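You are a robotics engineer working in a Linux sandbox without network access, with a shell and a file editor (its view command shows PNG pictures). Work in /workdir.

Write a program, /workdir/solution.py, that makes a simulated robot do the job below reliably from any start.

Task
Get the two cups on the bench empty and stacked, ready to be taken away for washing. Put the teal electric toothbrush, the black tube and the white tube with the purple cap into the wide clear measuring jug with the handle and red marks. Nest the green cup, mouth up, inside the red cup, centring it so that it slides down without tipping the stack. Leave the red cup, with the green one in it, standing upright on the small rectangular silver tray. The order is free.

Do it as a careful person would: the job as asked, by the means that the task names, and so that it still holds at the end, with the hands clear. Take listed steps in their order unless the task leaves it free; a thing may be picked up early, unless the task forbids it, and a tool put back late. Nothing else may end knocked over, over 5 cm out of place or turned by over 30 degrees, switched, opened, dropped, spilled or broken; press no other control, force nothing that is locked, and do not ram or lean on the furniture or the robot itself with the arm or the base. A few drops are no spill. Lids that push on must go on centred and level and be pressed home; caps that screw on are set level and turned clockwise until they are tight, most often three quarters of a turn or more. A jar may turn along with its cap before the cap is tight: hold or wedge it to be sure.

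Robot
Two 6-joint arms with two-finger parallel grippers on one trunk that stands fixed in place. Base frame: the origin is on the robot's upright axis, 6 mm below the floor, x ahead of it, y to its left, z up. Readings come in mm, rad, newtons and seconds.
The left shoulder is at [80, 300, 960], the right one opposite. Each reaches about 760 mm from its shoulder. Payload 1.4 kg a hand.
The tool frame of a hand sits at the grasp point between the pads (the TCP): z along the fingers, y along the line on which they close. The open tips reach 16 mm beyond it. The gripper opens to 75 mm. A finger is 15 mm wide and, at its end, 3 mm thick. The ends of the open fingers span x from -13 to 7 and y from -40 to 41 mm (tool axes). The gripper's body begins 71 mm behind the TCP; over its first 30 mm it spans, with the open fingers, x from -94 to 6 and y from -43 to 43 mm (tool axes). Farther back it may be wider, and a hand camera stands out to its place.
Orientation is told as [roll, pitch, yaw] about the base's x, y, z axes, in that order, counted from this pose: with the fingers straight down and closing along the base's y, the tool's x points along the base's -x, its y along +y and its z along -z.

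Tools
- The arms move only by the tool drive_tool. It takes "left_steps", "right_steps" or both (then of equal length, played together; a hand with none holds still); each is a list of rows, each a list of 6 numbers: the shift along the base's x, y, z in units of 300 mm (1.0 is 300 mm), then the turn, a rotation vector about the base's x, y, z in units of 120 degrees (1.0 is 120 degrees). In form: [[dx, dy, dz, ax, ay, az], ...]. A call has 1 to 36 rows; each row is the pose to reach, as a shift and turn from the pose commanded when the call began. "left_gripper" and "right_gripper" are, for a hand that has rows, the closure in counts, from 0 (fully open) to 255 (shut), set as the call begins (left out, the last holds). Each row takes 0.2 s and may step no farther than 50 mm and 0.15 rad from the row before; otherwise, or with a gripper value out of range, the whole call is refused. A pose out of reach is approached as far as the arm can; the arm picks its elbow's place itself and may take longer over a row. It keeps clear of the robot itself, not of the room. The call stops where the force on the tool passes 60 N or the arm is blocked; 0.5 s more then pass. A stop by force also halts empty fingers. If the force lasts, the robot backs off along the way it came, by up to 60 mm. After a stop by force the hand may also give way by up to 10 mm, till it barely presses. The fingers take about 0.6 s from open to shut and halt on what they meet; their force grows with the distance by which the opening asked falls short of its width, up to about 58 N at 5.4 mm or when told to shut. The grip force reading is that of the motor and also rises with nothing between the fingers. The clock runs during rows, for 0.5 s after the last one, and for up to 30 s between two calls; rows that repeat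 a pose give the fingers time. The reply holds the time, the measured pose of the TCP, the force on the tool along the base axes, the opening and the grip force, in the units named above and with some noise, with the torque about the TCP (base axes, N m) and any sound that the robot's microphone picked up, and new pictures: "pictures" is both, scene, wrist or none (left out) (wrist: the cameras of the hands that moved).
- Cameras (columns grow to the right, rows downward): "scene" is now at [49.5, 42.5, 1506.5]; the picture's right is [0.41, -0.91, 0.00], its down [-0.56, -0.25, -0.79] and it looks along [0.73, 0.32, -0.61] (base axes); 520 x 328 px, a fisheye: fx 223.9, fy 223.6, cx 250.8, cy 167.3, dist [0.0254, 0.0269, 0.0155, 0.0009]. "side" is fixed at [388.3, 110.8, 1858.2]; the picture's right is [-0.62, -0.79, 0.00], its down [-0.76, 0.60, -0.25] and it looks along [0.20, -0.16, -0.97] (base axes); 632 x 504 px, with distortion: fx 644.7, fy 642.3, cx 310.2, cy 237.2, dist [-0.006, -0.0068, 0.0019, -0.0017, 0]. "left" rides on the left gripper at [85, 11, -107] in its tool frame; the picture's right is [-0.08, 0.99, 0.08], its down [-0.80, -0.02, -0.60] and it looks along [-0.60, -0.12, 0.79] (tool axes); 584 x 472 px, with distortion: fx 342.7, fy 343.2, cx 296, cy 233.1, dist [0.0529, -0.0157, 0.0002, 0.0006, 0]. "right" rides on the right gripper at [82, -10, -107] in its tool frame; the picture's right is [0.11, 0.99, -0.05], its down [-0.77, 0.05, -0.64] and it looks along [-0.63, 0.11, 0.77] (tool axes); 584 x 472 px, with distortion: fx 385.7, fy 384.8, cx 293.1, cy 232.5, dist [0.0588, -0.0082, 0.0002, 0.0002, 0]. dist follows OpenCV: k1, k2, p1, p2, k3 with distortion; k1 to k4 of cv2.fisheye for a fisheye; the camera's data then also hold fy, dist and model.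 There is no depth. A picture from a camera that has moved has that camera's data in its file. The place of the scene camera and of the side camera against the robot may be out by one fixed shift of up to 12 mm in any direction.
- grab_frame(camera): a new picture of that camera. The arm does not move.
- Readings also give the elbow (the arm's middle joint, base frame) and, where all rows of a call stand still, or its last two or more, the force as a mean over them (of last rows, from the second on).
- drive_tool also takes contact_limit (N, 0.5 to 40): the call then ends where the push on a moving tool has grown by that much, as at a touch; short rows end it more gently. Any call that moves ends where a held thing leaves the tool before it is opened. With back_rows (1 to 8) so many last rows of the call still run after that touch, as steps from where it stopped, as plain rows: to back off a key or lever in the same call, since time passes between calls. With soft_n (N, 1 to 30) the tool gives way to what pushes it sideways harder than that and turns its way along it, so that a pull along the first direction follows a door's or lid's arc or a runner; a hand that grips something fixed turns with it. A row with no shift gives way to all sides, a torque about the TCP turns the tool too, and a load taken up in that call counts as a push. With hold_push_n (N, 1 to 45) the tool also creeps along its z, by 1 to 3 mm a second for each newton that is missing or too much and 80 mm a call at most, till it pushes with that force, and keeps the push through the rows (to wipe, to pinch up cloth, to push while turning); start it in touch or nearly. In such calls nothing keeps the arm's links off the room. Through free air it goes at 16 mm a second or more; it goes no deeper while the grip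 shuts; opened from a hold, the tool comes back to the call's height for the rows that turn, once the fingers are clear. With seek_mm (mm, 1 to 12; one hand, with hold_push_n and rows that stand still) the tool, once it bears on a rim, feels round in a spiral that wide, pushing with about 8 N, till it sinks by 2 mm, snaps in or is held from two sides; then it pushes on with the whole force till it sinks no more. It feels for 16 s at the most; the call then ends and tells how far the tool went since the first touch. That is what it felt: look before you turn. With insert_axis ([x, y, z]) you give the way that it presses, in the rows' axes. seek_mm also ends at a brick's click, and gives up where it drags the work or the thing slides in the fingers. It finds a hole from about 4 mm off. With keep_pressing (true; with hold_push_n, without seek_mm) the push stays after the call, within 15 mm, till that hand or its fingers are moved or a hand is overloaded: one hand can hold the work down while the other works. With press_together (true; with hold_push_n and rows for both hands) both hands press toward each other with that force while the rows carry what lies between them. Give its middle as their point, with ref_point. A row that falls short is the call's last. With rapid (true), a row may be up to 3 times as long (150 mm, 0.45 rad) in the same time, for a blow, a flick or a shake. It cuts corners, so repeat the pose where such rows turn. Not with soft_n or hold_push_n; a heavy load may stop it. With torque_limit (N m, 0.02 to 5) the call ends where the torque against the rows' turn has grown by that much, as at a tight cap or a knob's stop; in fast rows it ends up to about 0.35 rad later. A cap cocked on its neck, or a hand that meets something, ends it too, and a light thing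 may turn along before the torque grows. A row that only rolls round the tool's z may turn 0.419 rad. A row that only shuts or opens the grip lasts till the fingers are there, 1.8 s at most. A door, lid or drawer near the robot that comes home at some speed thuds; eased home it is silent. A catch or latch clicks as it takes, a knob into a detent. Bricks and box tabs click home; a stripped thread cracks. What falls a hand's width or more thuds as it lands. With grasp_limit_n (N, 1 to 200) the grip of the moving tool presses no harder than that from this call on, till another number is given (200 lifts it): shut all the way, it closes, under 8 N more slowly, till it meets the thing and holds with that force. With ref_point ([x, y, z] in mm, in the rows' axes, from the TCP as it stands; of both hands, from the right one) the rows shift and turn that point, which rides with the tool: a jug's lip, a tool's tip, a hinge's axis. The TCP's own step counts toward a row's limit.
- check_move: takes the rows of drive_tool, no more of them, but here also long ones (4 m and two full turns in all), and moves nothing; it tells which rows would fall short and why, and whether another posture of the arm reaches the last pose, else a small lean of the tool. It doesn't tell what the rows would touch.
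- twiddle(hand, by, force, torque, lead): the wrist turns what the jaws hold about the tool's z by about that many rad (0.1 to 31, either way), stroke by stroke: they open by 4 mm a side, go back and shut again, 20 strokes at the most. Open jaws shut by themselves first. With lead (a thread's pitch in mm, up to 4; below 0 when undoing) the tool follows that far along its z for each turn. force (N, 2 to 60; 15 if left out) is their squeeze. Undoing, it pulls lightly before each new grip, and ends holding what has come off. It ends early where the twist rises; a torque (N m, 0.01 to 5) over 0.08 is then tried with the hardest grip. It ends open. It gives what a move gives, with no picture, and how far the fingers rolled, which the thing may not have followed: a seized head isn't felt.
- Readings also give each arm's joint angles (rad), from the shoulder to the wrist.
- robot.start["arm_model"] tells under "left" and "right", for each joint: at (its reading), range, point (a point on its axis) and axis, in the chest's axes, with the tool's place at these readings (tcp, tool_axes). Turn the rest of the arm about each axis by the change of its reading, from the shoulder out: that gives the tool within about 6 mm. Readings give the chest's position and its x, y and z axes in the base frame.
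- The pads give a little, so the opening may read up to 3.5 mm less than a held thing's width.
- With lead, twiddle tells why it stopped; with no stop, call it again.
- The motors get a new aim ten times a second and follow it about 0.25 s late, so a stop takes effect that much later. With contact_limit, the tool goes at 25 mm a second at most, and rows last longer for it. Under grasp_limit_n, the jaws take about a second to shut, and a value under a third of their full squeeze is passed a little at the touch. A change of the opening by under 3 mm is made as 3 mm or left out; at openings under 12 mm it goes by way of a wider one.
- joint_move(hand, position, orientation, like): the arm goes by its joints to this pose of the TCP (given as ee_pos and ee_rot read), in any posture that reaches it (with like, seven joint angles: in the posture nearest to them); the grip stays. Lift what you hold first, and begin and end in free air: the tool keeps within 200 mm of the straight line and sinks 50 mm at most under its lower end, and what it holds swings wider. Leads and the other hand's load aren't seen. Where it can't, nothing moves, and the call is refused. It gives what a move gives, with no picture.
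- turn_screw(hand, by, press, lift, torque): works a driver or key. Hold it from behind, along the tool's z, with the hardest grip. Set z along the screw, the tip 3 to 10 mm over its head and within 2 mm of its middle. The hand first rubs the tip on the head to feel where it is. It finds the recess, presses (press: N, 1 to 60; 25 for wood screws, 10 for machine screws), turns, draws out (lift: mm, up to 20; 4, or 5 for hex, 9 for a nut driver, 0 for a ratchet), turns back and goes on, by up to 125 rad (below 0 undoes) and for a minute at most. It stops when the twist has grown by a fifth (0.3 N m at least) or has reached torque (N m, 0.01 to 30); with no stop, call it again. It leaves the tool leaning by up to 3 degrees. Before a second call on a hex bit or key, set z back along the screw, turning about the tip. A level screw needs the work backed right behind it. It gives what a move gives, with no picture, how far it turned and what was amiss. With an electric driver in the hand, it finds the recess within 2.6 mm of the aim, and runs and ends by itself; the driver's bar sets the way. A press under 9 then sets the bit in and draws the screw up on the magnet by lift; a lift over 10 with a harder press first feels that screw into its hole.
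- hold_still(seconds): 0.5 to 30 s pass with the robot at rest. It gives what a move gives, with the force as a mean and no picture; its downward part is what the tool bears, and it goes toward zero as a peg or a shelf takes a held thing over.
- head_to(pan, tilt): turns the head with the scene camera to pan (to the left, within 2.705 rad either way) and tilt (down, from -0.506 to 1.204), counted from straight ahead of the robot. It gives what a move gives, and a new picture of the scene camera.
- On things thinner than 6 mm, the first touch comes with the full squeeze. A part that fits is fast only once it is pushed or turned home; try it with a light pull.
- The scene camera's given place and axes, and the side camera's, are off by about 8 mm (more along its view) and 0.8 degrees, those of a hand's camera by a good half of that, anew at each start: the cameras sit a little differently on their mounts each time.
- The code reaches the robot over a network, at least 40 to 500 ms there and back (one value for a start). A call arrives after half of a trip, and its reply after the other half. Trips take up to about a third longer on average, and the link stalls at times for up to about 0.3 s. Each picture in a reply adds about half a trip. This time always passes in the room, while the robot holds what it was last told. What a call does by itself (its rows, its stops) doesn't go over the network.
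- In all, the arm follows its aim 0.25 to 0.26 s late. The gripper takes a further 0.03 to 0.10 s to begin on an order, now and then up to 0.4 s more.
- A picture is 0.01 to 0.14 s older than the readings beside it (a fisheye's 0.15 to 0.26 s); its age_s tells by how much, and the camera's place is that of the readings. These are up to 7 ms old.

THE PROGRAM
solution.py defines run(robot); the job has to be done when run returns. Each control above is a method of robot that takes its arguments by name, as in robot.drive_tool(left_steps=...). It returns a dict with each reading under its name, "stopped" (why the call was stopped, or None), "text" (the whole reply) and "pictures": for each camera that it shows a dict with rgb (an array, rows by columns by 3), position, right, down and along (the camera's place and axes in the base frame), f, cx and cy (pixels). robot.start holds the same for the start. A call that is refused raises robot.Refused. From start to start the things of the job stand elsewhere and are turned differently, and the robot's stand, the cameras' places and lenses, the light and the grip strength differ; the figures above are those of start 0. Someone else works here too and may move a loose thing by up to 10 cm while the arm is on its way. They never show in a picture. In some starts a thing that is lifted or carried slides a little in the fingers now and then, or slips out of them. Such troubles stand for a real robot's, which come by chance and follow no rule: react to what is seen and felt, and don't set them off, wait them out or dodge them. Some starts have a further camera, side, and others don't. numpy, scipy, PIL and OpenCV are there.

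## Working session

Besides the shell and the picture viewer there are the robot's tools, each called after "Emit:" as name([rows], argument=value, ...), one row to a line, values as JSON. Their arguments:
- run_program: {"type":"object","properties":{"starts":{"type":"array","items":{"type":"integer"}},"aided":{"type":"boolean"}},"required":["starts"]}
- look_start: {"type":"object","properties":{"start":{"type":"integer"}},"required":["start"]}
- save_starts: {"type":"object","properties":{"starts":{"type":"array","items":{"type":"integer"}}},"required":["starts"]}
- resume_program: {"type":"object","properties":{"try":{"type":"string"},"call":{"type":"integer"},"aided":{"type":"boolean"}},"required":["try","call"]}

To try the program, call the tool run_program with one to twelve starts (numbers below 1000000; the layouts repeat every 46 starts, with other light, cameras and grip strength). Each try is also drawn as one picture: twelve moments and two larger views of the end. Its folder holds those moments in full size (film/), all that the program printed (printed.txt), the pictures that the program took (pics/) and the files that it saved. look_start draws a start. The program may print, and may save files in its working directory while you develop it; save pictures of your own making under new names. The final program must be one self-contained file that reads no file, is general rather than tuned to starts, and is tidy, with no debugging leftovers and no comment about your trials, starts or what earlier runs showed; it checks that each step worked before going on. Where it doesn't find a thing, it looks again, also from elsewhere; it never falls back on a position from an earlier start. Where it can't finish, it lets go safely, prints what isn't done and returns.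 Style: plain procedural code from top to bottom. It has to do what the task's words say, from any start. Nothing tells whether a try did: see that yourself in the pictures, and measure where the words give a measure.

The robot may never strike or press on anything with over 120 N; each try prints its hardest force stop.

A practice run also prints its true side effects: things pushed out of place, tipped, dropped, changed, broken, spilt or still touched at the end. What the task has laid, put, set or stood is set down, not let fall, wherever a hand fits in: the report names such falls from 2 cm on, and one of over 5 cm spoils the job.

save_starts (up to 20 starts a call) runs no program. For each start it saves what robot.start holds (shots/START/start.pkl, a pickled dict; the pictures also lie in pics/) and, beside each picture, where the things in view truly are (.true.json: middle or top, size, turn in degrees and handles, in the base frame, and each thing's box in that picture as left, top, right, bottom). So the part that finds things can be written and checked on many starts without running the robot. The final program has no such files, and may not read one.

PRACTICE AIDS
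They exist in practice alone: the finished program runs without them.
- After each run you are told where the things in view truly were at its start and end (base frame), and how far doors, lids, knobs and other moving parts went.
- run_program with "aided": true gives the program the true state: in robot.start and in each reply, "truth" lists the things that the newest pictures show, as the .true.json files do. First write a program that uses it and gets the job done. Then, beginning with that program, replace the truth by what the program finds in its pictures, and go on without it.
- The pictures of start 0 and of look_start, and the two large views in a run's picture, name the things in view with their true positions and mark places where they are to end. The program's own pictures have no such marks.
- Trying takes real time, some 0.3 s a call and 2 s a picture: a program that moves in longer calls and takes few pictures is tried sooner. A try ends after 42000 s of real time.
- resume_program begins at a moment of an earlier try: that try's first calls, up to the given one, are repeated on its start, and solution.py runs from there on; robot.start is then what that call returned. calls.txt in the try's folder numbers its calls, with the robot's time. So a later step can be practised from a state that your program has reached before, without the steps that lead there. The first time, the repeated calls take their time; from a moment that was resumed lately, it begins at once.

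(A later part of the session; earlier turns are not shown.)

View /tmp/a.png

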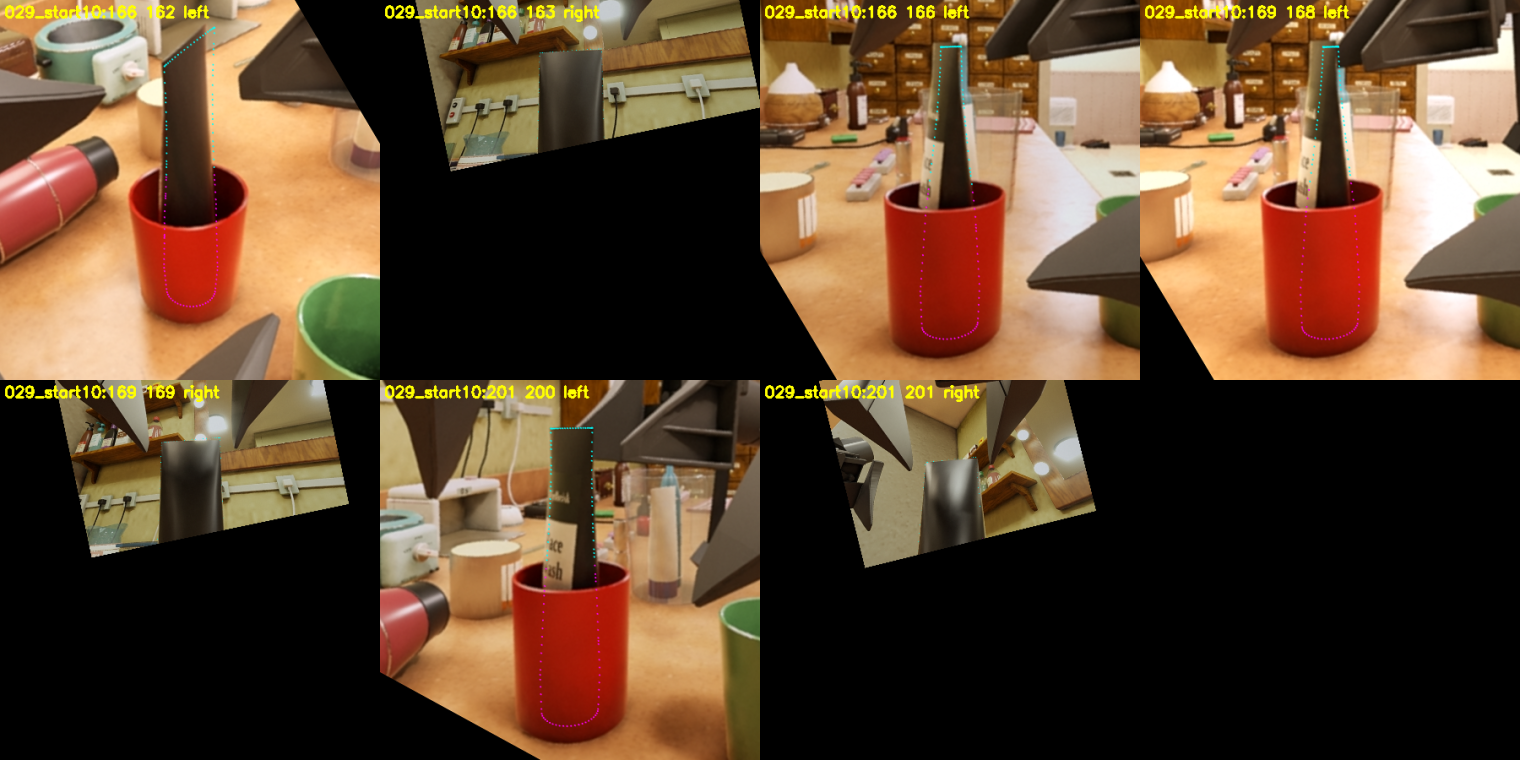

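```bash
cd /workdir && ls && wc -l parts/* && cat parts/1_head.py parts/2*.py
```

```text
cache
dev
parts
pics
runs
shots
solution.py
start0
  259 parts/1_head.py
   99 parts/2_shapes.py
  182 parts/3_pictures.py
  209 parts/4_find.py
  332 parts/5_plan.py
  133 parts/6_move.py
  395 parts/7_act.py
 1609 total
"""Put the toothbrush and both tubes into the jug, then stack the two cups on the tray.

The hand cameras first survey the bench. That calibrates both arms and locates the things, by fitting
their outlines to the pictures. Then one arm moves a thing at a time while the other arm watches.

Lengths are in mm. A pose is a 4 x 4 matrix in the base frame; a thing's origin is the middle of its foot.
"""
import itertools
from collections import Counter

import cv2
import numpy as np
from scipy.sparse.csgraph import dijkstra
from scipy.spatial import Delaunay, KDTree
from scipy.spatial.transform import Rotation

# ---------------------------------------------------------------- the robot

HANDS = {"left": 1, "right": -1}
OTHER = {"left": "right", "right": "left"}
UPPER_ARM, FOREARM, WRIST_LINK, ELBOW_ZERO = 264.0, 252.3, 74.0, 0.24
WRIST_TO_TCP = np.array([44.0, 0.0, 166.4])
JOINT_LOW = np.array([-2.0, -1.5, 0.45, -1.535, -1.535, -2.055])
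JOINT_HIGH = np.array([2.0, 2.0, 2.9, 1.535, 1.535, 2.055])
# How far the command has to lead each joint against friction, going back and going forth; and against a load.
LEAD = np.radians([[-0.18, -0.8, -0.5, -0.3, -0.28, -0.28], [0.2, 0.5, 0.4, 0.38, 0.3, 0.3]])
LOAD_LEAD = np.radians([0, -0.45, -0.35, -1.1, 0, 0])
BACKLASH = np.radians([0.14, 0.03, 0.01, 0.02, 0.045, 0.03])  # how far each link trails its motor
JOINT_LEVER = np.array([550, 500, 400, 300, 250, 250])  # how far the hand or its load goes per rad
# The usual errors of the six joints; then, each as a turn and a shift, of the camera's mount and the arm's base.
ERROR_SPREAD = np.array([0.002, 0.008, 0.008, 0.04, 0.035, 0.04, 0.005, 0.005, 0.006, 0.4, 0.3, 0.4,
                         0.0016, 0.001, 0, 0.5, 1, 1.4])
LEAST_MATCHES, LEAST_MEETING = 12, 400  # features in a pair of pictures, and in a good calibration
PAST_FINGERS = 0.22  # how far off a hand camera's axis its view is clear of the fingers
EMPTY_GAP, FULL_GAP, ARM_RADIUS, TRUNK_RADIUS = 1.0, 75.0, 52.0, 130.0

# Poses of the left hand (x, y, z, heading, pitch from straight down, roll); the right hand mirrors them.
RAISED = (310, 300, 990, 0, 0, 0)
HOME = (365, 290, 1085, -25, 25, 0)
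SURVEY = [(320, 380, 1000, 10, 50, 50), (330, 450, 1040, -40, 55, -50), (490, 400, 1200, -35, 58, 68), HOME,
          (430, 100, 1160, -80, 57, -85), (330, 20, 1000, -30, 55, -85), (310, 60, 1010, 25, 52, 0),
          (350, 80, 1050, 5, 22, 10), (390, 70, 1110, -15, 37, 85)]

# Convex pieces of a finger, as corners (x, z, thickness) in the tool frame.
FINGER = [[(4, 16, 3), (-6, 16, 3), (5, -5, 5), (-23, -5, 5)],
          [(5, -5, 5), (-23, -5, 5), (5, -54, 22), (-70, -54, 22)],
          [(5, -53, 24), (-92, -53, 24), (5, -67, 24), (-92, -67, 24)]]
# The two straight edges of an open finger that the hand's own camera sees against the room.
FINGER_EDGES = np.array([[(-9, 37.5, 12), (-34.2, 37.5, -25)], [(5, 46.7, -12), (5, 61.2, -48)]])

# ---------------------------------------------------------------- the things

BRUSH, BLACK, WHITE = "toothbrush", "black tube", "white tube"
RED, GREEN, JUG, HANDLE, TRAY = "red cup", "green cup", "jug", "jug handle", "tray"
CONTENTS, TUBES, CUPS, CLEAR = (WHITE, BRUSH, BLACK), (WHITE, BLACK), (RED, GREEN), (JUG, HANDLE, TRAY)
CONTAINERS = (GREEN, RED, JUG, TRAY)
THINGS = (RED, GREEN, BLACK, BRUSH, WHITE, JUG, TRAY)
SEATS = {WHITE: JUG, BRUSH: JUG, BLACK: JUG, RED: TRAY, GREEN: RED}  # what goes where, in the order of the work
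SURE = {RED: 0.25, GREEN: 0.21, BLACK: 0.25, BRUSH: 0.25, WHITE: 0.25, JUG: 0.33, TRAY: 0.38}  # least score of a fit
COLOURS = ["red", "green", "teal", "black", "white", "purple"]

# Cross-sections from the foot up: height, half length, half width, colour above that height.
SECTIONS = {
    GREEN: [(0, 28, 28, "green"), (2, 29, 29, "green"), (85, 34.3, 34.3, None)],
    RED: [(0, 34.5, 34.5, "red"), (2, 35.6, 35.6, "red"), (95, 38.4, 38.4, None)],
    BRUSH: [(0, 14.5, 14.5, "teal"), (108, 14.2, 14.2, "teal"), (134, 8.7, 8.7, "teal"), (141, 4, 4, "teal"),
            (193, 3.3, 3.3, "white"), (198, 6, 6, "white"), (207, 5, 5, None)],
    BLACK: [(0, 19, 19, "black"), (25, 20, 20, "black"), (80, 21.8, 16, "black"), (190, 28.6, 0.9, None)],
    WHITE: [(0, 16, 16, "purple"), (17, 17, 17, "white"), (40, 18, 16.8, "white"), (70, 20.2, 13.4, "white"),
            (100, 22.5, 7.8, "white"), (126, 24.3, 1.5, None)],
    JUG: [(0, 49.3, 49.3, None), (145, 57, 57, None)],
    HANDLE: [(30, 5, 9, None), (120, 5, 9, None)],
    TRAY: [(0, 75, 43.5, None), (12.5, 73, 44, None)],
}
HANDLE_REACH, BRUSH_HEAD = 94.5, 193.0
WALL = {GREEN: 3.0, RED: 3.0, JUG: 5.0, TRAY: 3.0}
FLOOR = {GREEN: 5.0, RED: 5.0, JUG: 5.0, TRAY: 3.0}
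CLUTTER = 0.27  # how much of a jug's walls chance edges may seem to show
SEARCH_AREA, CELL = (420, 820, -520, 460), 2.5
BENCH_HEIGHTS = range(780, 870, 10)

# Height, heading and cost of each grip. A tube's thin end would be crushed by its faces, so it is taken by its edges.
GRIPS = {WHITE: [(110, 90, 0), (117, 90, 1), (80, 0, 0), (100, 0, 1)],
         BLACK: [(155, 90, 0), (175, 90, 0.5), (135, 0, 0), (158, 0, 0.5)],
         BRUSH: [(153, 0, 0), (163, 0, 0), (178, 0, 0)]}
PINCH_DEPTH = {RED: 18.0, GREEN: 12.0}  # how far the fingers reach below a cup's rim
GRIP_FORCE = {WHITE: 15, BLACK: 20, BRUSH: 25, RED: 35, GREEN: 35}
GRASP_SPARE, RELEASE_SPARE = 22.0, 9.0  # how much wider than the thing the fingers open
FALLS = {WHITE: range(0, 31, 5), GREEN: range(12, 36, 2)}  # what may be left to slide where the fingers don't fit in
SEATED = {RED: 20.0, GREEN: 8.0}  # how far above its seat a cup may seem to be
STOP_COST = 4.0  # of setting a thing down on its way, to take it anew
PATIENCE = 6  # failed steps after which a thing is given up
FAR = 50  # gaps beyond this all count alike

UP = np.array([0.0, 0.0, 1.0])

arms = {}  # per hand: its readings, its commanded pose, its calibration and what it holds
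poses = {}  # per thing: where it was last seen
unsure = set()  # the things that have to be sought anew
troubles = Counter()  # per thing: how often a step with it has failed
room = {}  # the height of the bench, and how far it is known to extend


class Trouble(Exception):
    """A step did not work."""


# ---------------------------------------------------------------- poses

def shift(offset):
    offset = np.asarray(offset, float)
    pose = np.tile(np.eye(4), offset.shape[:-1] + (1, 1))
    pose[..., :3, 3] = offset
    return pose


def turn(axis, angle):
    i, j = {"x": (1, 2), "y": (2, 0), "z": (0, 1)}[axis]
    pose = np.tile(np.eye(4), np.shape(angle) + (1, 1))
    pose[..., i, i] = pose[..., j, j] = np.cos(angle)
    pose[..., j, i] = np.sin(angle)
    pose[..., i, j] = -np.sin(angle)
    return pose


def apply(pose, points):
    return points @ np.swapaxes(pose[..., :3, :3], -1, -2) + pose[..., None, :3, 3]


def nudged(pose, step):
    """The pose turned about its own origin by step[:3] and shifted by step[3:], in base axes."""
    moved = shift(pose[:3, 3] + step[3:6])
    moved[:3, :3] = Rotation.from_rotvec(step[:3]).as_matrix() @ pose[:3, :3]
    return moved


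def step_between(start, end):
    return np.r_[Rotation.from_matrix(end[:3, :3] @ start[:3, :3].T).as_rotvec(), end[:3, 3] - start[:3, 3]]


def norm(vectors):
    return np.linalg.norm(vectors, axis=-1)


def unit(vectors):
    return vectors / (norm(vectors)[..., None] + 1e-9)


def distance(pose, other):
    return norm(pose[..., :3, 3] - other[..., :3, 3])


def on_axis(pose, z):
    """The point at this height on a thing's axis, or those at several."""
    return pose[:3, 3] + np.multiply.outer(z, pose[:3, 2])


def tilt(pose):
    return np.degrees(np.arccos(np.clip(pose[..., 2, 2], -1, 1)))


def pointing(heading, pitch, roll=0.0):
    """A tool attitude, from angles in degrees."""
    return turn("z", np.radians(heading)) @ turn("y", np.pi - np.radians(pitch)) @ turn("z", np.radians(roll))


STANDOFF = shift(-60 * UP)  # from a grasp back to where the hand's straight approach begins


# ---------------------------------------------------------------- kinematics

def chain(hand, joints):
    """Shoulder, elbow, end of the forearm and wrist centre, and the pose of the tool."""
    q = np.moveaxis(joints, -1, 0)
    out = np.stack([np.cos(q[0]), np.sin(q[0]), 0 * q[0]], -1)
    points = [[60, 300 * HANDS[hand], 960] + 20 * out]
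    slopes = [q[1], q[1] + q[2] - ELBOW_ZERO, q[1] + q[2] + q[3]]
    for length, slope in zip((UPPER_ARM, FOREARM, WRIST_LINK), slopes):
        slope = np.asarray(slope)[..., None]
        points.append(points[-1] + length * (np.sin(slope) * out + np.cos(slope) * [0, 0, 1]))
    attitude = turn("z", q[0]) @ turn("y", slopes[2]) @ turn("x", q[4]) @ turn("z", q[5])
    return np.stack(points, -2), shift(points[-1]) @ attitude @ shift(WRIST_TO_TCP)


def forward(hand, joints):
    return chain(hand, joints)[1]


def inverse(hand, pose):
    """Joints for a tool pose. Out of reach, the elbow comes out straighter than its limit."""
    wrist = (pose @ shift(-WRIST_TO_TCP))[..., :3, 3] - [60, 300 * HANDS[hand], 960]
    heading = np.arctan2(wrist[..., 1], wrist[..., 0])
    local = turn("z", -heading) @ pose
    slope = np.arctan2(local[..., 0, 2], local[..., 2, 2]) % (2 * np.pi)
    out = np.hypot(wrist[..., 0], wrist[..., 1]) - 20 - WRIST_LINK * np.sin(slope)
    up = wrist[..., 2] - WRIST_LINK * np.cos(slope)
    bend = np.arccos(np.clip((out ** 2 + up ** 2 - UPPER_ARM ** 2 - FOREARM ** 2) / (2 * UPPER_ARM * FOREARM), -1, 1))
    shoulder = np.arctan2(out, up) - np.arctan2(FOREARM * np.sin(bend), UPPER_ARM + FOREARM * np.cos(bend))
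    return np.stack([heading, shoulder, bend + ELBOW_ZERO, slope - shoulder - bend - ELBOW_ZERO,
                     -np.arcsin(np.clip(local[..., 1, 2], -1, 1)), np.arctan2(local[..., 1, 0], local[..., 1, 1])], -1)


def joint_room(joints):
    """The least angle to a joint's limit; 150 mm of spare reach count as one rad."""
    bends = np.cos((JOINT_LOW[2] - ELBOW_ZERO) / 2) - np.cos((joints[..., 2] - ELBOW_ZERO) / 2)
    return np.minimum(np.minimum(joints - JOINT_LOW, JOINT_HIGH - joints).min(-1), (UPPER_ARM + FOREARM) * bends / 150)


def joint_error(hand, joints):
    """True minus read joint angles: the calibrated offsets, and the sag under the arm's own weight."""
    slope = joints[..., 1:4].sum(-1)
    sag = np.zeros(joints.shape)
    sag[..., 1] = 0.45 + 0.17 * np.sin(joints[..., 1])
    sag[..., 2] = 0.9 - 0.23 * joints[..., 2]
    sag[..., 3] = 0.43 * np.sin(slope) - 0.25 * joints[..., 3]
    sag[..., 4] = 0.5 * np.cos(slope) * np.sin(joints[..., 4])
    return arms[hand]["errors"][:6] + np.radians(sag)


def base_pose(hand, errors):
    """The pose of an arm's base. The robot's own calibration sets it so that the TCP is right round its rest pose."""
    rest = shift([400, 300 * HANDS[hand], 890])
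    corners = box(*[(-70, 70)] * 3)
    joints = inverse(hand, rest @ shift(corners) @ pointing(0, 0))
    reached = forward(hand, joints + joint_error(hand, joints))[:, :3, 3]
    correction = Rotation.align_vectors(corners, reached - reached.mean(0))[0].as_rotvec()
    return nudged(rest, errors + [*correction, 0, 0, 0]) @ shift(-reached.mean(0))


def set_errors(hand, errors):
    arms[hand]["errors"] = errors
    arms[hand]["base"] = base_pose(hand, errors[12:])


def tool_at(hand, joints, way=0):
    """The true tool pose at these readings; way is the direction in which each joint moved last."""
    return arms[hand]["base"] @ forward(hand, joints + joint_error(hand, joints) - BACKLASH * way)


def links_at(hand, joints):
    return apply(arms[hand]["base"], chain(hand, joints + joint_error(hand, joints))[0])


def tool_now(hand):
    return tool_at(hand, arms[hand]["joints"], arms[hand]["way"])


def joints_for(hand, pose):
    """The readings at which the tool truly has this pose."""
    joints = inverse(hand, np.linalg.inv(arms[hand]["base"]) @ pose)
    return joints - joint_error(hand, joints)


def posture(hand, named):
    x, y, z, heading, pitch, roll = named
    side = HANDS[hand]
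    return inverse(hand, shift([x, side * y, z]) @ pointing(side * heading, pitch, side * roll))


# ---------------------------------------------------------------- shapes

def height(name):
    return SECTIONS[name][-1][0]


def half_axes(name, z):
    heights, lengths, widths, _ = zip(*SECTIONS[name])
    return np.interp(z, heights, lengths), np.interp(z, heights, widths)


def colour_at(name, z):
    """Index into COLOURS, or -1 for clear and shiny things."""
    colour = [section[3] for section in SECTIONS[name][:-1] if section[0] <= max(z, SECTIONS[name][0][0])][-1]
    return COLOURS.index(colour) if colour else -1


def ring(name, z, count=48):
    """Points round a thing's cross-section."""
    length, width = half_axes(name, z)
    angle = np.arange(count) * 2 * np.pi / count
    x, y = np.cos(angle), np.sin(angle)
    squareness = (np.abs(x) ** 16 + np.abs(y) ** 16) ** (1 / 16) if name == TRAY else 1
    return np.c_[length * x / squareness, width * y / squareness, np.full(count, z)]


def lowest(name, pose):
    """The height of a thing's lowest point at this pose, or at each of several."""
    return apply(pose, np.concatenate([ring(name, section[0], 16) for section in SECTIONS[name]]))[..., 2].min(-1)


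def build_edges(name):
    """The edges of a thing's mesh: middle, vector, normals of the two faces, colour, and whether it always shows."""
    heights = [section[0] for section in SECTIONS[name]]
    levels = np.unique(np.concatenate([np.linspace(a, b, 2 + int((b - a) / 6)) for a, b in zip(heights, heights[1:])]))
    rings = [ring(name, z) for z in levels]
    grid = np.array([rings[0] * [0, 0, 1]] + rings + [rings[-1] * [0, 0, 1]])
    ahead = np.roll(grid, -1, 1)
    faces = unit(np.cross(ahead[1:] - grid[:-1], grid[1:] - ahead[:-1]))
    upright = (grid[1:-2], grid[2:-1], faces[1:-1], np.roll(faces, 1, 1)[1:-1])
    level = (grid[1:-1], ahead[1:-1], faces[:-1], faces[1:])
    start, end, face, other = (np.concatenate(pair).reshape(-1, 3) for pair in zip(upright, level))
    middle = (start + end) / 2
    return {"middle": middle, "vector": end - start, "face": face, "other": other,
            "colour": np.array([colour_at(name, z) for z in middle[:, 2]]),
            "always": middle[:, 2] == {JUG: heights[0], TRAY: heights[-1]}.get(name, -1)}


EDGES = {name: build_edges(name) for name in SECTIONS}


def outline(name, pose, eye):
    """A thing's outline as seen from the eye: points, outward normals, tangents and colours."""
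    edges = EDGES[name]
    sight = edges["middle"] - (eye - pose[:3, 3]) @ pose[:3, :3]
    shown = edges["always"] | ((sight * edges["face"]).sum(1) * (sight * edges["other"]).sum(1) < 0)
    normals = unit(np.cross(sight[shown], edges["vector"][shown]))
    normals *= np.sign((normals * (edges["face"] + edges["other"])[shown]).sum(1))[:, None]
    return (apply(pose, edges["middle"][shown]), normals @ pose[:3, :3].T,
            edges["vector"][shown] @ pose[:3, :3].T, edges["colour"][shown])


def box(xs, ys, zs):
    return np.array(list(itertools.product(xs, ys, zs)), float)


def hand_pieces(gap):
    """Convex pieces in the tool frame: the fingers, the plate, the motors, the camera's stalk and the camera."""
    fingers = [np.array([(x, side * (gap / 2 + y), z) for x, z, thick in piece for y in (0, thick)])
               for piece in FINGER for side in (1, -1)]
    return fingers + [box((-94, 6), (-44, 44), (-85, -66)), box((-85, -17), (-31, 31), (-195, -85)),
                      box((-17, 70), (-10, 10), (-124, -112)), box((60, 91), (-22, 22), (-131, -101))]


def arm_pieces(hand, joints, gap):
    """Convex pieces of the whole arm in the base frame."""
    points, tool = links_at(hand, joints), tool_at(hand, joints)
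    ball = 45 * unit(box((-1, 0, 1), (-1, 0, 1), (-1, 0, 1)))
    return [apply(tool, piece) for piece in hand_pieces(gap)] + [np.r_[a + ball, b + ball]
                                                                 for a, b in zip(points, points[1:])]


def gap_to(name, pose, points):
    """Distance from points to a thing's material, below zero within it."""
    x, y, z = np.moveaxis((points - pose[:3, 3]) @ pose[:3, :3], -1, 0)
    length, width = half_axes(name, z)
    if name == TRAY:
        side = np.maximum(np.abs(x) - length, np.abs(y) - width)
    elif name == HANDLE:
        side, z = np.maximum(np.abs(x + 18) - 24, np.abs(y) - 12), z - 15
    else:
        side = np.hypot(np.maximum(np.abs(x) - (length - width), 0), y) - width
    ends = np.maximum(z - height(name), -z)
    gap = np.where((side > 0) & (ends > 0), np.hypot(side, ends), np.maximum(side, ends))
    if name in FLOOR:
        gap = np.maximum(gap, np.minimum(-side - WALL[name], z - FLOOR[name]))
    return gap
```

```bash
cd /workdir && cat parts/3*.py parts/4*.py
```

```text
# ---------------------------------------------------------------- pictures

def make_view(hand, picture):
    """A hand camera's picture, with the state of both arms when it was taken."""
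    told = shift(picture["position"])
    told[:3, :3] = Rotation.from_matrix(np.array([picture[k] for k in ("right", "down", "along")]).T).as_matrix()
    return {"hand": hand, "rgb": np.ascontiguousarray(picture["rgb"], np.uint8),
            "lens": np.array([[picture["f"], 0, picture["cx"]], [0, picture.get("fy", picture["f"]), picture["cy"]],
                              [0, 0, 1]], float),
            "dist": np.array(picture.get("dist", np.zeros(5)), float),
            "mount": np.linalg.inv(forward(hand, arms[hand]["joints"])) @ told,
            "way": arms[hand]["way"], "arms": {h: (arm["joints"], arm["gap"]) for h, arm in arms.items()}}


def camera_mount(view):
    """The true pose of a view's camera in the tool frame."""
    arm = arms[view["hand"]]
    return nudged(np.eye(4), arm["errors"][6:12]) @ shift(arm["camera_offset"]) @ view["mount"]


def camera_pose(view):
    hand = view["hand"]
    return tool_at(hand, view["arms"][hand][0], view["way"]) @ camera_mount(view)


def project(view, points):
    """Pixels and depths of points in the base frame."""
    x, y, depth = np.moveaxis((points - view["pose"][:3, 3]) @ view["pose"][:3, :3], -1, 0)
    x, y = x / np.maximum(depth, 5), y / np.maximum(depth, 5)
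    k1, k2, p1, p2, k3 = view["dist"]
    r2 = np.minimum(x * x + y * y, 2)
    radial = 1 + r2 * (k1 + r2 * (k2 + r2 * k3)) + 2 * (p1 * y + p2 * x)
    (fx, _, cx), (_, fy, cy), _ = view["lens"]
    return np.stack([cx + fx * (x * radial + p2 * r2), cy + fy * (y * radial + p1 * r2)], -1), depth


def sample(image, pixels):
    """Image values at a two-dimensional array of pixels; zero outside the image."""
    return cv2.remap(image, pixels.astype(np.float32), None, cv2.INTER_LINEAR)


def draw_depth(view, depth_map, pieces):
    """The depth map with these convex pieces drawn in, each at its least depth."""
    drawn = np.full(depth_map.shape, 1e4, np.float32)
    for pixels, depth in sorted((project(view, piece) for piece in pieces), key=lambda shown: -shown[1].min()):
        if depth.min() > 10:
            hull = cv2.convexHull(np.int32(pixels.round()))
            cv2.fillConvexPoly(drawn, hull, depth.min())
            cv2.polylines(drawn, [hull], True, depth.min(), 3)
    return np.minimum(depth_map, drawn)


def cover(view, name):
    """Depth map of all that may hide the named thing: the arms and the other opaque things."""
    pieces = [apply(pose, np.r_[ring(other, low[0], 16), ring(other, high[0], 16)])
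              for other, pose in poses.items() if other != name and other not in CLEAR
              for low, high in zip(SECTIONS[other], SECTIONS[other][1:])]
    return draw_depth(view, view["depth"], pieces)


def in_sight(depth_map, pixels, depth):
    rows, columns = depth_map.shape
    x, y = np.moveaxis(np.int32(pixels.round()), -1, 0)
    inside = (depth > 30) & (x > 2) & (y > 2) & (x < columns - 3) & (y < rows - 3)
    return inside & (depth < depth_map[y * inside, x * inside])


def ramp(value, low, high):
    return np.clip((value - low) / (high - low), 0, 1)


def white_balance(views):
    """Channel gains that make the brightest unclipped parts of these pictures grey."""
    pixels = np.concatenate([view["rgb"][::4, ::4].reshape(-1, 3) for view in views])
    pixels = pixels[pixels.max(1) < 250]
    white = pixels[pixels.min(1) >= np.percentile(pixels.min(1), 98)].mean(0)
    return np.float32(white.mean() / white)


def develop(view):
    """Add to a view its colour maps and its edge map."""
    image = cv2.GaussianBlur(np.float32(view["rgb"]), (0, 0), 0.7) * arms[view["hand"]]["gains"]
    hue, saturation, value = cv2.split(cv2.cvtColor(image / 255, cv2.COLOR_RGB2HSV))

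    def near(middle, width):
        return ramp(np.abs((hue - middle + 180) % 360 - 180), width + 5, width - 5)

    vivid = ramp(saturation, 0.15, 0.28) * ramp(saturation * value, 0.03, 0.07)
    view["colours"] = np.uint8(255 * np.stack([
        near(357, 17) * ramp(saturation, 0.5, 0.7) * vivid, near(105, 50) * vivid, near(187, 32) * vivid,
        ramp(value, 0.42, 0.26) * ramp(saturation * value, 0.18, 0.1),
        ramp(saturation, 0.3, 0.15) * ramp(value, 0.4, 0.55), near(300, 42) * vivid], -1))

    # Edge strength against its surroundings, with the edge's direction as a doubled angle.
    dx, dy = (cv2.Scharr(image, -1, *order, scale=1 / 32) for order in ((1, 0), (0, 1)))
    xx, xy, yy = (cv2.GaussianBlur((a * b).mean(2), (0, 0), 0.7) for a, b in ((dx, dx), (dx, dy), (dy, dy)))
    scale = cv2.dilate(xx + yy, np.ones((5, 5))) + 2 + 2 * np.percentile(xx + yy, 30)
    view["edges"] = np.stack([(xx - yy) / scale, 2 * xy / scale], -1).astype(np.float32)
    return view


def situate(view):
    """Add to a view its camera's true pose and the depth map of the arms."""
    hand = view["hand"]
    view["pose"] = camera_pose(view)
    pieces = arm_pieces(hand, *view["arms"][hand])[:7] + arm_pieces(OTHER[hand], *view["arms"][OTHER[hand]])
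    view["depth"] = draw_depth(view, np.full(view["rgb"].shape[:2], 1e4, np.float32), pieces)
    return view


def doubled(direction):
    """Cosine and sine of twice the angle of a direction, which is the same for its opposite."""
    x, y = np.moveaxis(unit(direction), -1, 0)
    return np.stack([x * x - y * y, 2 * x * y], -1)


def find_camera_offset(views):
    """How far a hand's camera sits from its told place, by the edges of the fingers, which stay put in its views."""
    edges = np.mean([view["edges"] for view in views], 0)
    ends = np.r_[FINGER_EDGES, FINGER_EDGES * [1, -1, 1]]
    points, offset = np.linspace(ends[:, 0], ends[:, 1], 30, axis=1), np.zeros(3)
    for blur, span in ((4, 18), (1.5, 3.5), (0.7, 0.7)):
        offsets = offset + box(*[np.linspace(-span, span, 17)] * 3)
        pixels = project({**views[0], "pose": views[0]["mount"]}, points - offsets[:, None, None])[0]
        along = doubled(np.gradient(pixels, axis=2)).reshape(len(offsets), -1, 2)
        found = sample(cv2.GaussianBlur(edges, (0, 0), blur), pixels.reshape(along.shape))
        offset = offsets[(found * along).sum((1, 2)).argmin()]
    return offset


def match_features(views):
    """Features seen in two views: the numbers of both views, and both rays in their cameras' frames."""
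    sift = cv2.SIFT_create(contrastThreshold=0.02, enable_precise_upscale=True)
    features = {}
    for k, view in enumerate(views):
        points, looks = sift.detectAndCompute(cv2.cvtColor(view["rgb"], cv2.COLOR_RGB2GRAY), None)
        if len(points) >= LEAST_MATCHES:
            flat = cv2.undistortPoints(np.array([[point.pt] for point in points]), view["lens"], view["dist"])[:, 0]
            features[k] = np.c_[flat, np.ones(len(flat))], np.sqrt(looks / looks.sum(1, keepdims=True))
    matches = [(np.zeros(0, int), np.zeros(0, int), np.zeros((0, 3)), np.zeros((0, 3)))]
    for i, j in itertools.combinations(features, 2):
        unlike = 1 - features[i][1] @ features[j][1].T
        best = unlike.argmin(1)
        first, second = np.partition(unlike, 1, 1)[:, :2].T
        a, b = features[i][0], features[j][0][best]
        mutual = unlike.min(0)[best] == first
        on_gripper = norm(a - b) < 0.006
        good = np.flatnonzero(mutual & (first < 0.6 * second) & ~on_gripper)
        if len(good) >= LEAST_MATCHES:
            agree = cv2.findEssentialMat(a[good, :2], b[good, :2], np.eye(3), cv2.RANSAC, 0.999, 0.003, 200)[1]
            good = good[np.flatnonzero(agree)]
        if len(good) >= LEAST_MATCHES:
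            matches.append((np.full(len(good), i), np.full(len(good), j), unit(a[good]), unit(b[good])))
    return [np.concatenate(column) for column in zip(*matches)]


def calibrate(views):
    """Find the errors of both arms at which the rays to the same features meet. Tells how many then do."""
    first, second, first_rays, second_rays = match_features(views)

    def misses(errors):
        for hand, own in zip(HANDS, errors.reshape(2, -1)):
            set_errors(hand, own * ERROR_SPREAD)
        cameras = np.array([camera_pose(view) for view in views])
        a = np.einsum("nij,nj->ni", cameras[first, :3, :3], first_rays)
        b = np.einsum("nij,nj->ni", cameras[second, :3, :3], second_rays)
        baseline = cameras[first, :3, 3] - cameras[second, :3, 3]
        plane = np.cross(a, baseline)
        return 1000 * (plane * b).sum(1) / (np.hypot(norm(plane), norm(np.cross(b, baseline))) + 1e-9)

    guess = np.zeros(2 * len(ERROR_SPREAD))
    identity = np.eye(len(guess))
    for tolerance in (56, 34, 22, 14, 8, 5.5, 4, 3, 2):  # in mrad
        miss = misses(guess)
        slopes = np.array([(misses(guess + 1e-3 * axis) - miss) / 1e-3 for axis in identity])
        for _ in range(8):
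            weighted = slopes / (tolerance ** 2 + miss ** 2) ** 1.5
            step = -np.linalg.solve(weighted @ slopes.T + identity, weighted @ miss + guess)
            guess, miss = guess + step, miss + step @ slopes
    return (np.abs(misses(guess)) < 3).sum()


# ---------------------------------------------------------------- finding things

def measure_outline(name, pose, view, depth_map, reach, swell=0.0):
    """Seek the true edge across each visible outline point, about reach mm either way.

    Gives the points, their normals, the mm to the edge, its weight, and the visible and the matching length.
    """
    points, normals, tangents, colours = outline(name, pose, view["pose"][:3, 3])
    points = points + swell * normals
    (pixels, outward, along), depths = project(view, np.array([points, points + normals, points + tangents]))
    seen = in_sight(depth_map, pixels, depths[0])
    if seen.sum() < 6:
        return None
    outward, along, pixels, colours = (outward - pixels)[seen], (along - pixels)[seen], pixels[seen], colours[seen]
    pixel = 1 / np.median(norm(outward))
    reach = max(reach, 1.3 * pixel)
    offsets = np.linspace(-2.5, 2.5, 2 * int(3.5 * reach / pixel) + 1) * reach
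    line = pixels[:, None] + offsets[:, None] * outward[:, None]
    strength = np.maximum(-(sample(view["edges"], line) * doubled(along)[:, None]).sum(-1), 0)
    if colours[0] >= 0:
        beside = 2.5 * unit(outward)[:, None]
        within, beyond = (sample(view["colours"], line + side * beside)[np.arange(len(line)), :, colours] / 255
                          for side in (-1, 1))
        strength *= np.sqrt((0.1 + 0.9 * within) * (1 - 0.7 * beyond))
    belief = strength ** 3 * np.exp(-0.5 * (offsets / reach) ** 2) + 1e-6
    offset = belief @ offsets / belief.sum(1)
    variance = belief @ offsets ** 2 / belief.sum(1) - offset ** 2
    length = norm(along) * pixel
    weight = np.minimum(length / 6, 1) * ramp(belief.max(1), 0, 0.3) / (variance + pixel ** 2)
    on_edge = strength[:, np.abs(offsets) <= pixel].max(1)
    return points[seen], normals[seen], offset, weight, length.sum(), length @ on_edge


def fit(name, start, views, freedom, reach=6.0):
    """Fit a thing's outline to the views. Each row of freedom is a step that it may well have taken from the start.

    Each view may be off by a small shift of its own, and its blur may swell the thing. Gives the pose and a score.
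    """
    views = [view for view in views if measure_outline(name, start, view, view["depth"], 0)]
    depth_maps = [cover(view, name) for view in views]
    count = len(freedom)
    state = np.zeros(count + 4 * len(views))
    for stage in (1, 0.8, 0.6, 0.45, 0.3, 0.2, 0.1, 0):
        pose = nudged(start, state[:count] @ freedom)
        matrix, vector, visible, matching = np.eye(len(state)), -state, 0, 0
        for k, (view, depth_map) in enumerate(zip(views, depth_maps)):
            own, away = slice(count + 4 * k, count + 4 * k + 4), distance(view["pose"], start)
            slack = np.array([0.3 + away / 400] * 3 + [0.15 + away / 500])
            *own_shift, swell = slack * state[own]
            found = measure_outline(name, shift(own_shift) @ pose, view, depth_map, stage * reach, swell)
            if found:
                points, normals, offset, weight, length, matched = found
                slopes = np.zeros((len(points), len(state)))
                slopes[:, :count] = np.c_[np.cross(points - pose[:3, 3], normals), normals] @ freedom.T
                slopes[:, own] = slack * np.c_[normals, np.ones(len(points))]
                matrix += slopes.T * weight @ slopes
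                vector += slopes.T * weight @ offset
                visible, matching = visible + length, matching + matched
        state += np.linalg.solve(matrix, vector)
    return nudged(start, state[:count] @ freedom), matching / (visible + 40)


def resting_freedom(name, slide, lean=0.0, rise=1.5):
    """The freedom of a thing that is not held, from mm and degrees."""
    return np.diag([*np.radians([lean, lean, 2 * slide * (name in (*TUBES, TRAY))]), slide, slide, rise])


def held_freedom(pose, tool):
    """The freedom of a thing between the fingers: above all, it may swing about their pads and slide down."""
    turns = np.r_[np.radians([[2], [8], [2]]) * tool[:3, :3].T, [0.08 * pose[:3, 2]]]
    return np.r_[np.c_[turns, np.cross(turns, pose[:3, 3] - tool[:3, 3])], np.diag([0, 0, 0, 2, 2, 5])[3:]]


def slice_evidence(views, depth_maps, grid):
    """Over a level grid of points: the mean colour maps and the mean edge, turned into the grid's plane."""
    total, count = np.zeros(grid.shape[:2] + (len(COLOURS) + 2,), np.float32), np.ones(grid.shape[:2])
    for view, depth_map in zip(views, depth_maps):
        pixels, depth = project(view, grid)
        seen = in_sight(depth_map, pixels, depth)
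        edge = sample(cv2.GaussianBlur(view["edges"], (0, 0), 1), pixels)[seen]
        angle = np.arctan2(edge[:, 1], edge[:, 0]) / 2
        normal = np.c_[np.cos(angle), np.sin(angle)]
        normal = np.stack([(np.gradient(pixels, axis=k)[seen] * normal).sum(1) for k in (0, 1)], -1)
        total[seen] += np.c_[sample(view["colours"], pixels)[seen] / 255, norm(edge)[:, None] * doubled(normal)]
        count += seen
    return total / np.float32(count[..., None])


def probes(name, attitude):
    """Points of a thing so turned, each with the evidence expected there: its colours, and edges on its top."""
    channels = np.eye(len(COLOURS) + 2)
    found = []
    if tilt(attitude) < 1 and name != BRUSH:
        rim = apply(attitude, ring(name, height(name), 32))
        edges = -doubled((np.roll(rim, 1, 0) - np.roll(rim, -1, 0))[:, :2]) @ channels[-2:]
        found += list(zip(rim, edges / len(rim)))
    if name not in CLEAR:
        across = attitude[:3, 1]
        sides = [across, -across, np.cross(across, UP), np.cross(UP, across)][:4 if tilt(attitude) < 45 else 2]
        for z, side in itertools.product(np.array([0.07, 0.35, 0.6, 0.9]) * height(name), sides):
            colour, (length, width) = channels[colour_at(name, z)], half_axes(name, z)
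            found.append((on_axis(attitude, z) + 0.7 * width * side, colour / 16))
            found.append((on_axis(attitude, z) + (length + 12) * side, -colour / 24))
    return found


def level_grid(area, z, border=0):
    """Points over an area at this height, with so many more round it."""
    xs, ys = (low + CELL * np.arange(-border, (high - low) // CELL + border) for low, high in (area[:2], area[2:]))
    return np.stack(np.meshgrid(xs, ys, [z], indexing="ij"), -1)[:, :, 0]


def probe_scores(name, views, attitudes, area):
    """For each attitude and each place in the area, how well the views bear out a thing's probes."""
    border = 90 if tilt(attitudes[0]) > 1 else 36
    depth_maps = [cover(view, name) for view in views]
    slices = {}
    scores = np.zeros((len(attitudes), *level_grid(area, 0).shape[:2]), np.float32)
    for score, attitude in zip(scores, attitudes):
        for point, expected in probes(name, attitude):
            z = round(point[2])
            if z not in slices:
                slices[z] = np.moveaxis(slice_evidence(views, depth_maps, level_grid(area, z, border)), -1, 0).copy()
            i, j = border + np.int32(np.round(point[:2] / CELL))
            for k in np.flatnonzero(expected):
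                score += expected[k] * slices[z][k, i:i + score.shape[0], j:j + score.shape[1]]
    return scores


def wall_scores(views, feet):
    """For a grid of places, how plainly the views show the two sides of a jug that stands there."""
    levels = np.linspace(8, height(JUG) - 10, 8)[:, None, None, None]
    total, count = np.zeros(feet.shape[:2]), 1.0 + len(views)
    for view, side in itertools.product(views, (1, -1)):
        across = side * unit(np.cross(feet - view["pose"][:3, 3], UP))
        pixels, depth = project(view, feet + levels * UP + half_axes(JUG, levels)[0] * across)
        seen = in_sight(cover(view, JUG), pixels, depth)
        edges = np.array([sample(view["edges"], level) for level in pixels])
        total += (seen * np.maximum(-(edges * doubled(pixels[-1] - pixels[0])).sum(-1), 0)).sum(0)
        count = count + seen.sum(0)
    return total / count


def search(name, views, attitudes, area, count=4):
    """The likeliest poses of a thing in the area, with one of these attitudes (which include its height)."""
    places = level_grid(area, 0)
    if name == JUG:
        scores = np.array([wall_scores(views, places + attitude[:3, 3]) for attitude in attitudes]) - CLUTTER
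    else:
        scores = probe_scores(name, views, attitudes, area)
    found = []
    for _ in range(count):
        k, i, j = np.unravel_index(scores.argmax(), scores.shape)
        found.append((scores[k, i, j], shift(places[i, j]) @ attitudes[k]))
        scores[:, max(i - 5, 0):i + 6, max(j - 5, 0):j + 6] = -1
    return [pose for score, pose in found if score >= 0.6 * found[0][0]]


def standing(name, z):
    """The attitudes in which a thing can stand at this height."""
    step = {TRAY: 4, BLACK: 15, WHITE: 15}.get(name, 180)
    return shift([0, 0, z]) @ turn("z", np.radians(np.arange(0, 180, step)))


def leaning(z):
    """The attitudes in which a thing at this height can lean on a rim."""
    headings = turn("z", np.radians(np.arange(0, 360, 20)))
    return np.concatenate([shift(z * UP) @ headings @ turn("y", np.radians(lean)) for lean in (12, 22, 32)])


def lying(name):
    """The attitudes in which a thing can lie on the bench."""
    headings = turn("z", np.radians(np.arange(0, 360, 7.5)))
    return shift((room["bench"] + SECTIONS[name][1][1]) * UP) @ headings @ turn("y", np.pi / 2)


def best_fit(name, starts, views, freedom):
    return max((fit(name, start, views, freedom) for start in starts), key=lambda result: result[1], default=(None, 0))


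def green_rise(views):
    """How far the green cup stands above its seat in the red one, or None unless views from above show it in there.

    Along upright lines through the cups' far walls, the green begins within the red cup's mouth and ends at its rim.
    """
    rises = np.arange(-9, 70)
    rim = apply(poses[RED], ring(GREEN, height(GREEN), 36) + FLOOR[RED] * UP)
    found = []
    for view in views:
        sight = unit(rim.mean(0) - view["pose"][:3, 3])
        pixels, depth = project(view, rim[np.argsort(rim @ sight)[-7:], None] + rises[:, None] * UP)
        seen = in_sight(view["depth"], pixels, depth)[:, rises < 25].all(1) & (sight[2] < -0.2)
        for green in sample(view["colours"], pixels)[seen, :, colour_at(GREEN, 0)] > 100:
            end = np.cumsum(green - 0.8 * np.maximum.accumulate(green)).argmax()
            found.append(rises[end] if green[rises < 0].any() else np.inf)
    return max(np.median(found), 0) if found and np.isfinite(np.median(found)) else None


def find_handle(views):
    """The pose of the jug's handle: where, round the jug, its outline matches best."""
    depth_maps = [cover(view, HANDLE) for view in views]

    def score(pose):
        found = [measure_outline(HANDLE, pose, view, depth_map, 0) for view, depth_map in zip(views, depth_maps)]
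        return sum(one[5] for one in found if one) / (200 + sum(one[4] for one in found if one))

    return max(poses[JUG] @ turn("z", np.radians(np.arange(0, 360, 1.5))) @ shift([HANDLE_REACH, 0, 0]), key=score)
```

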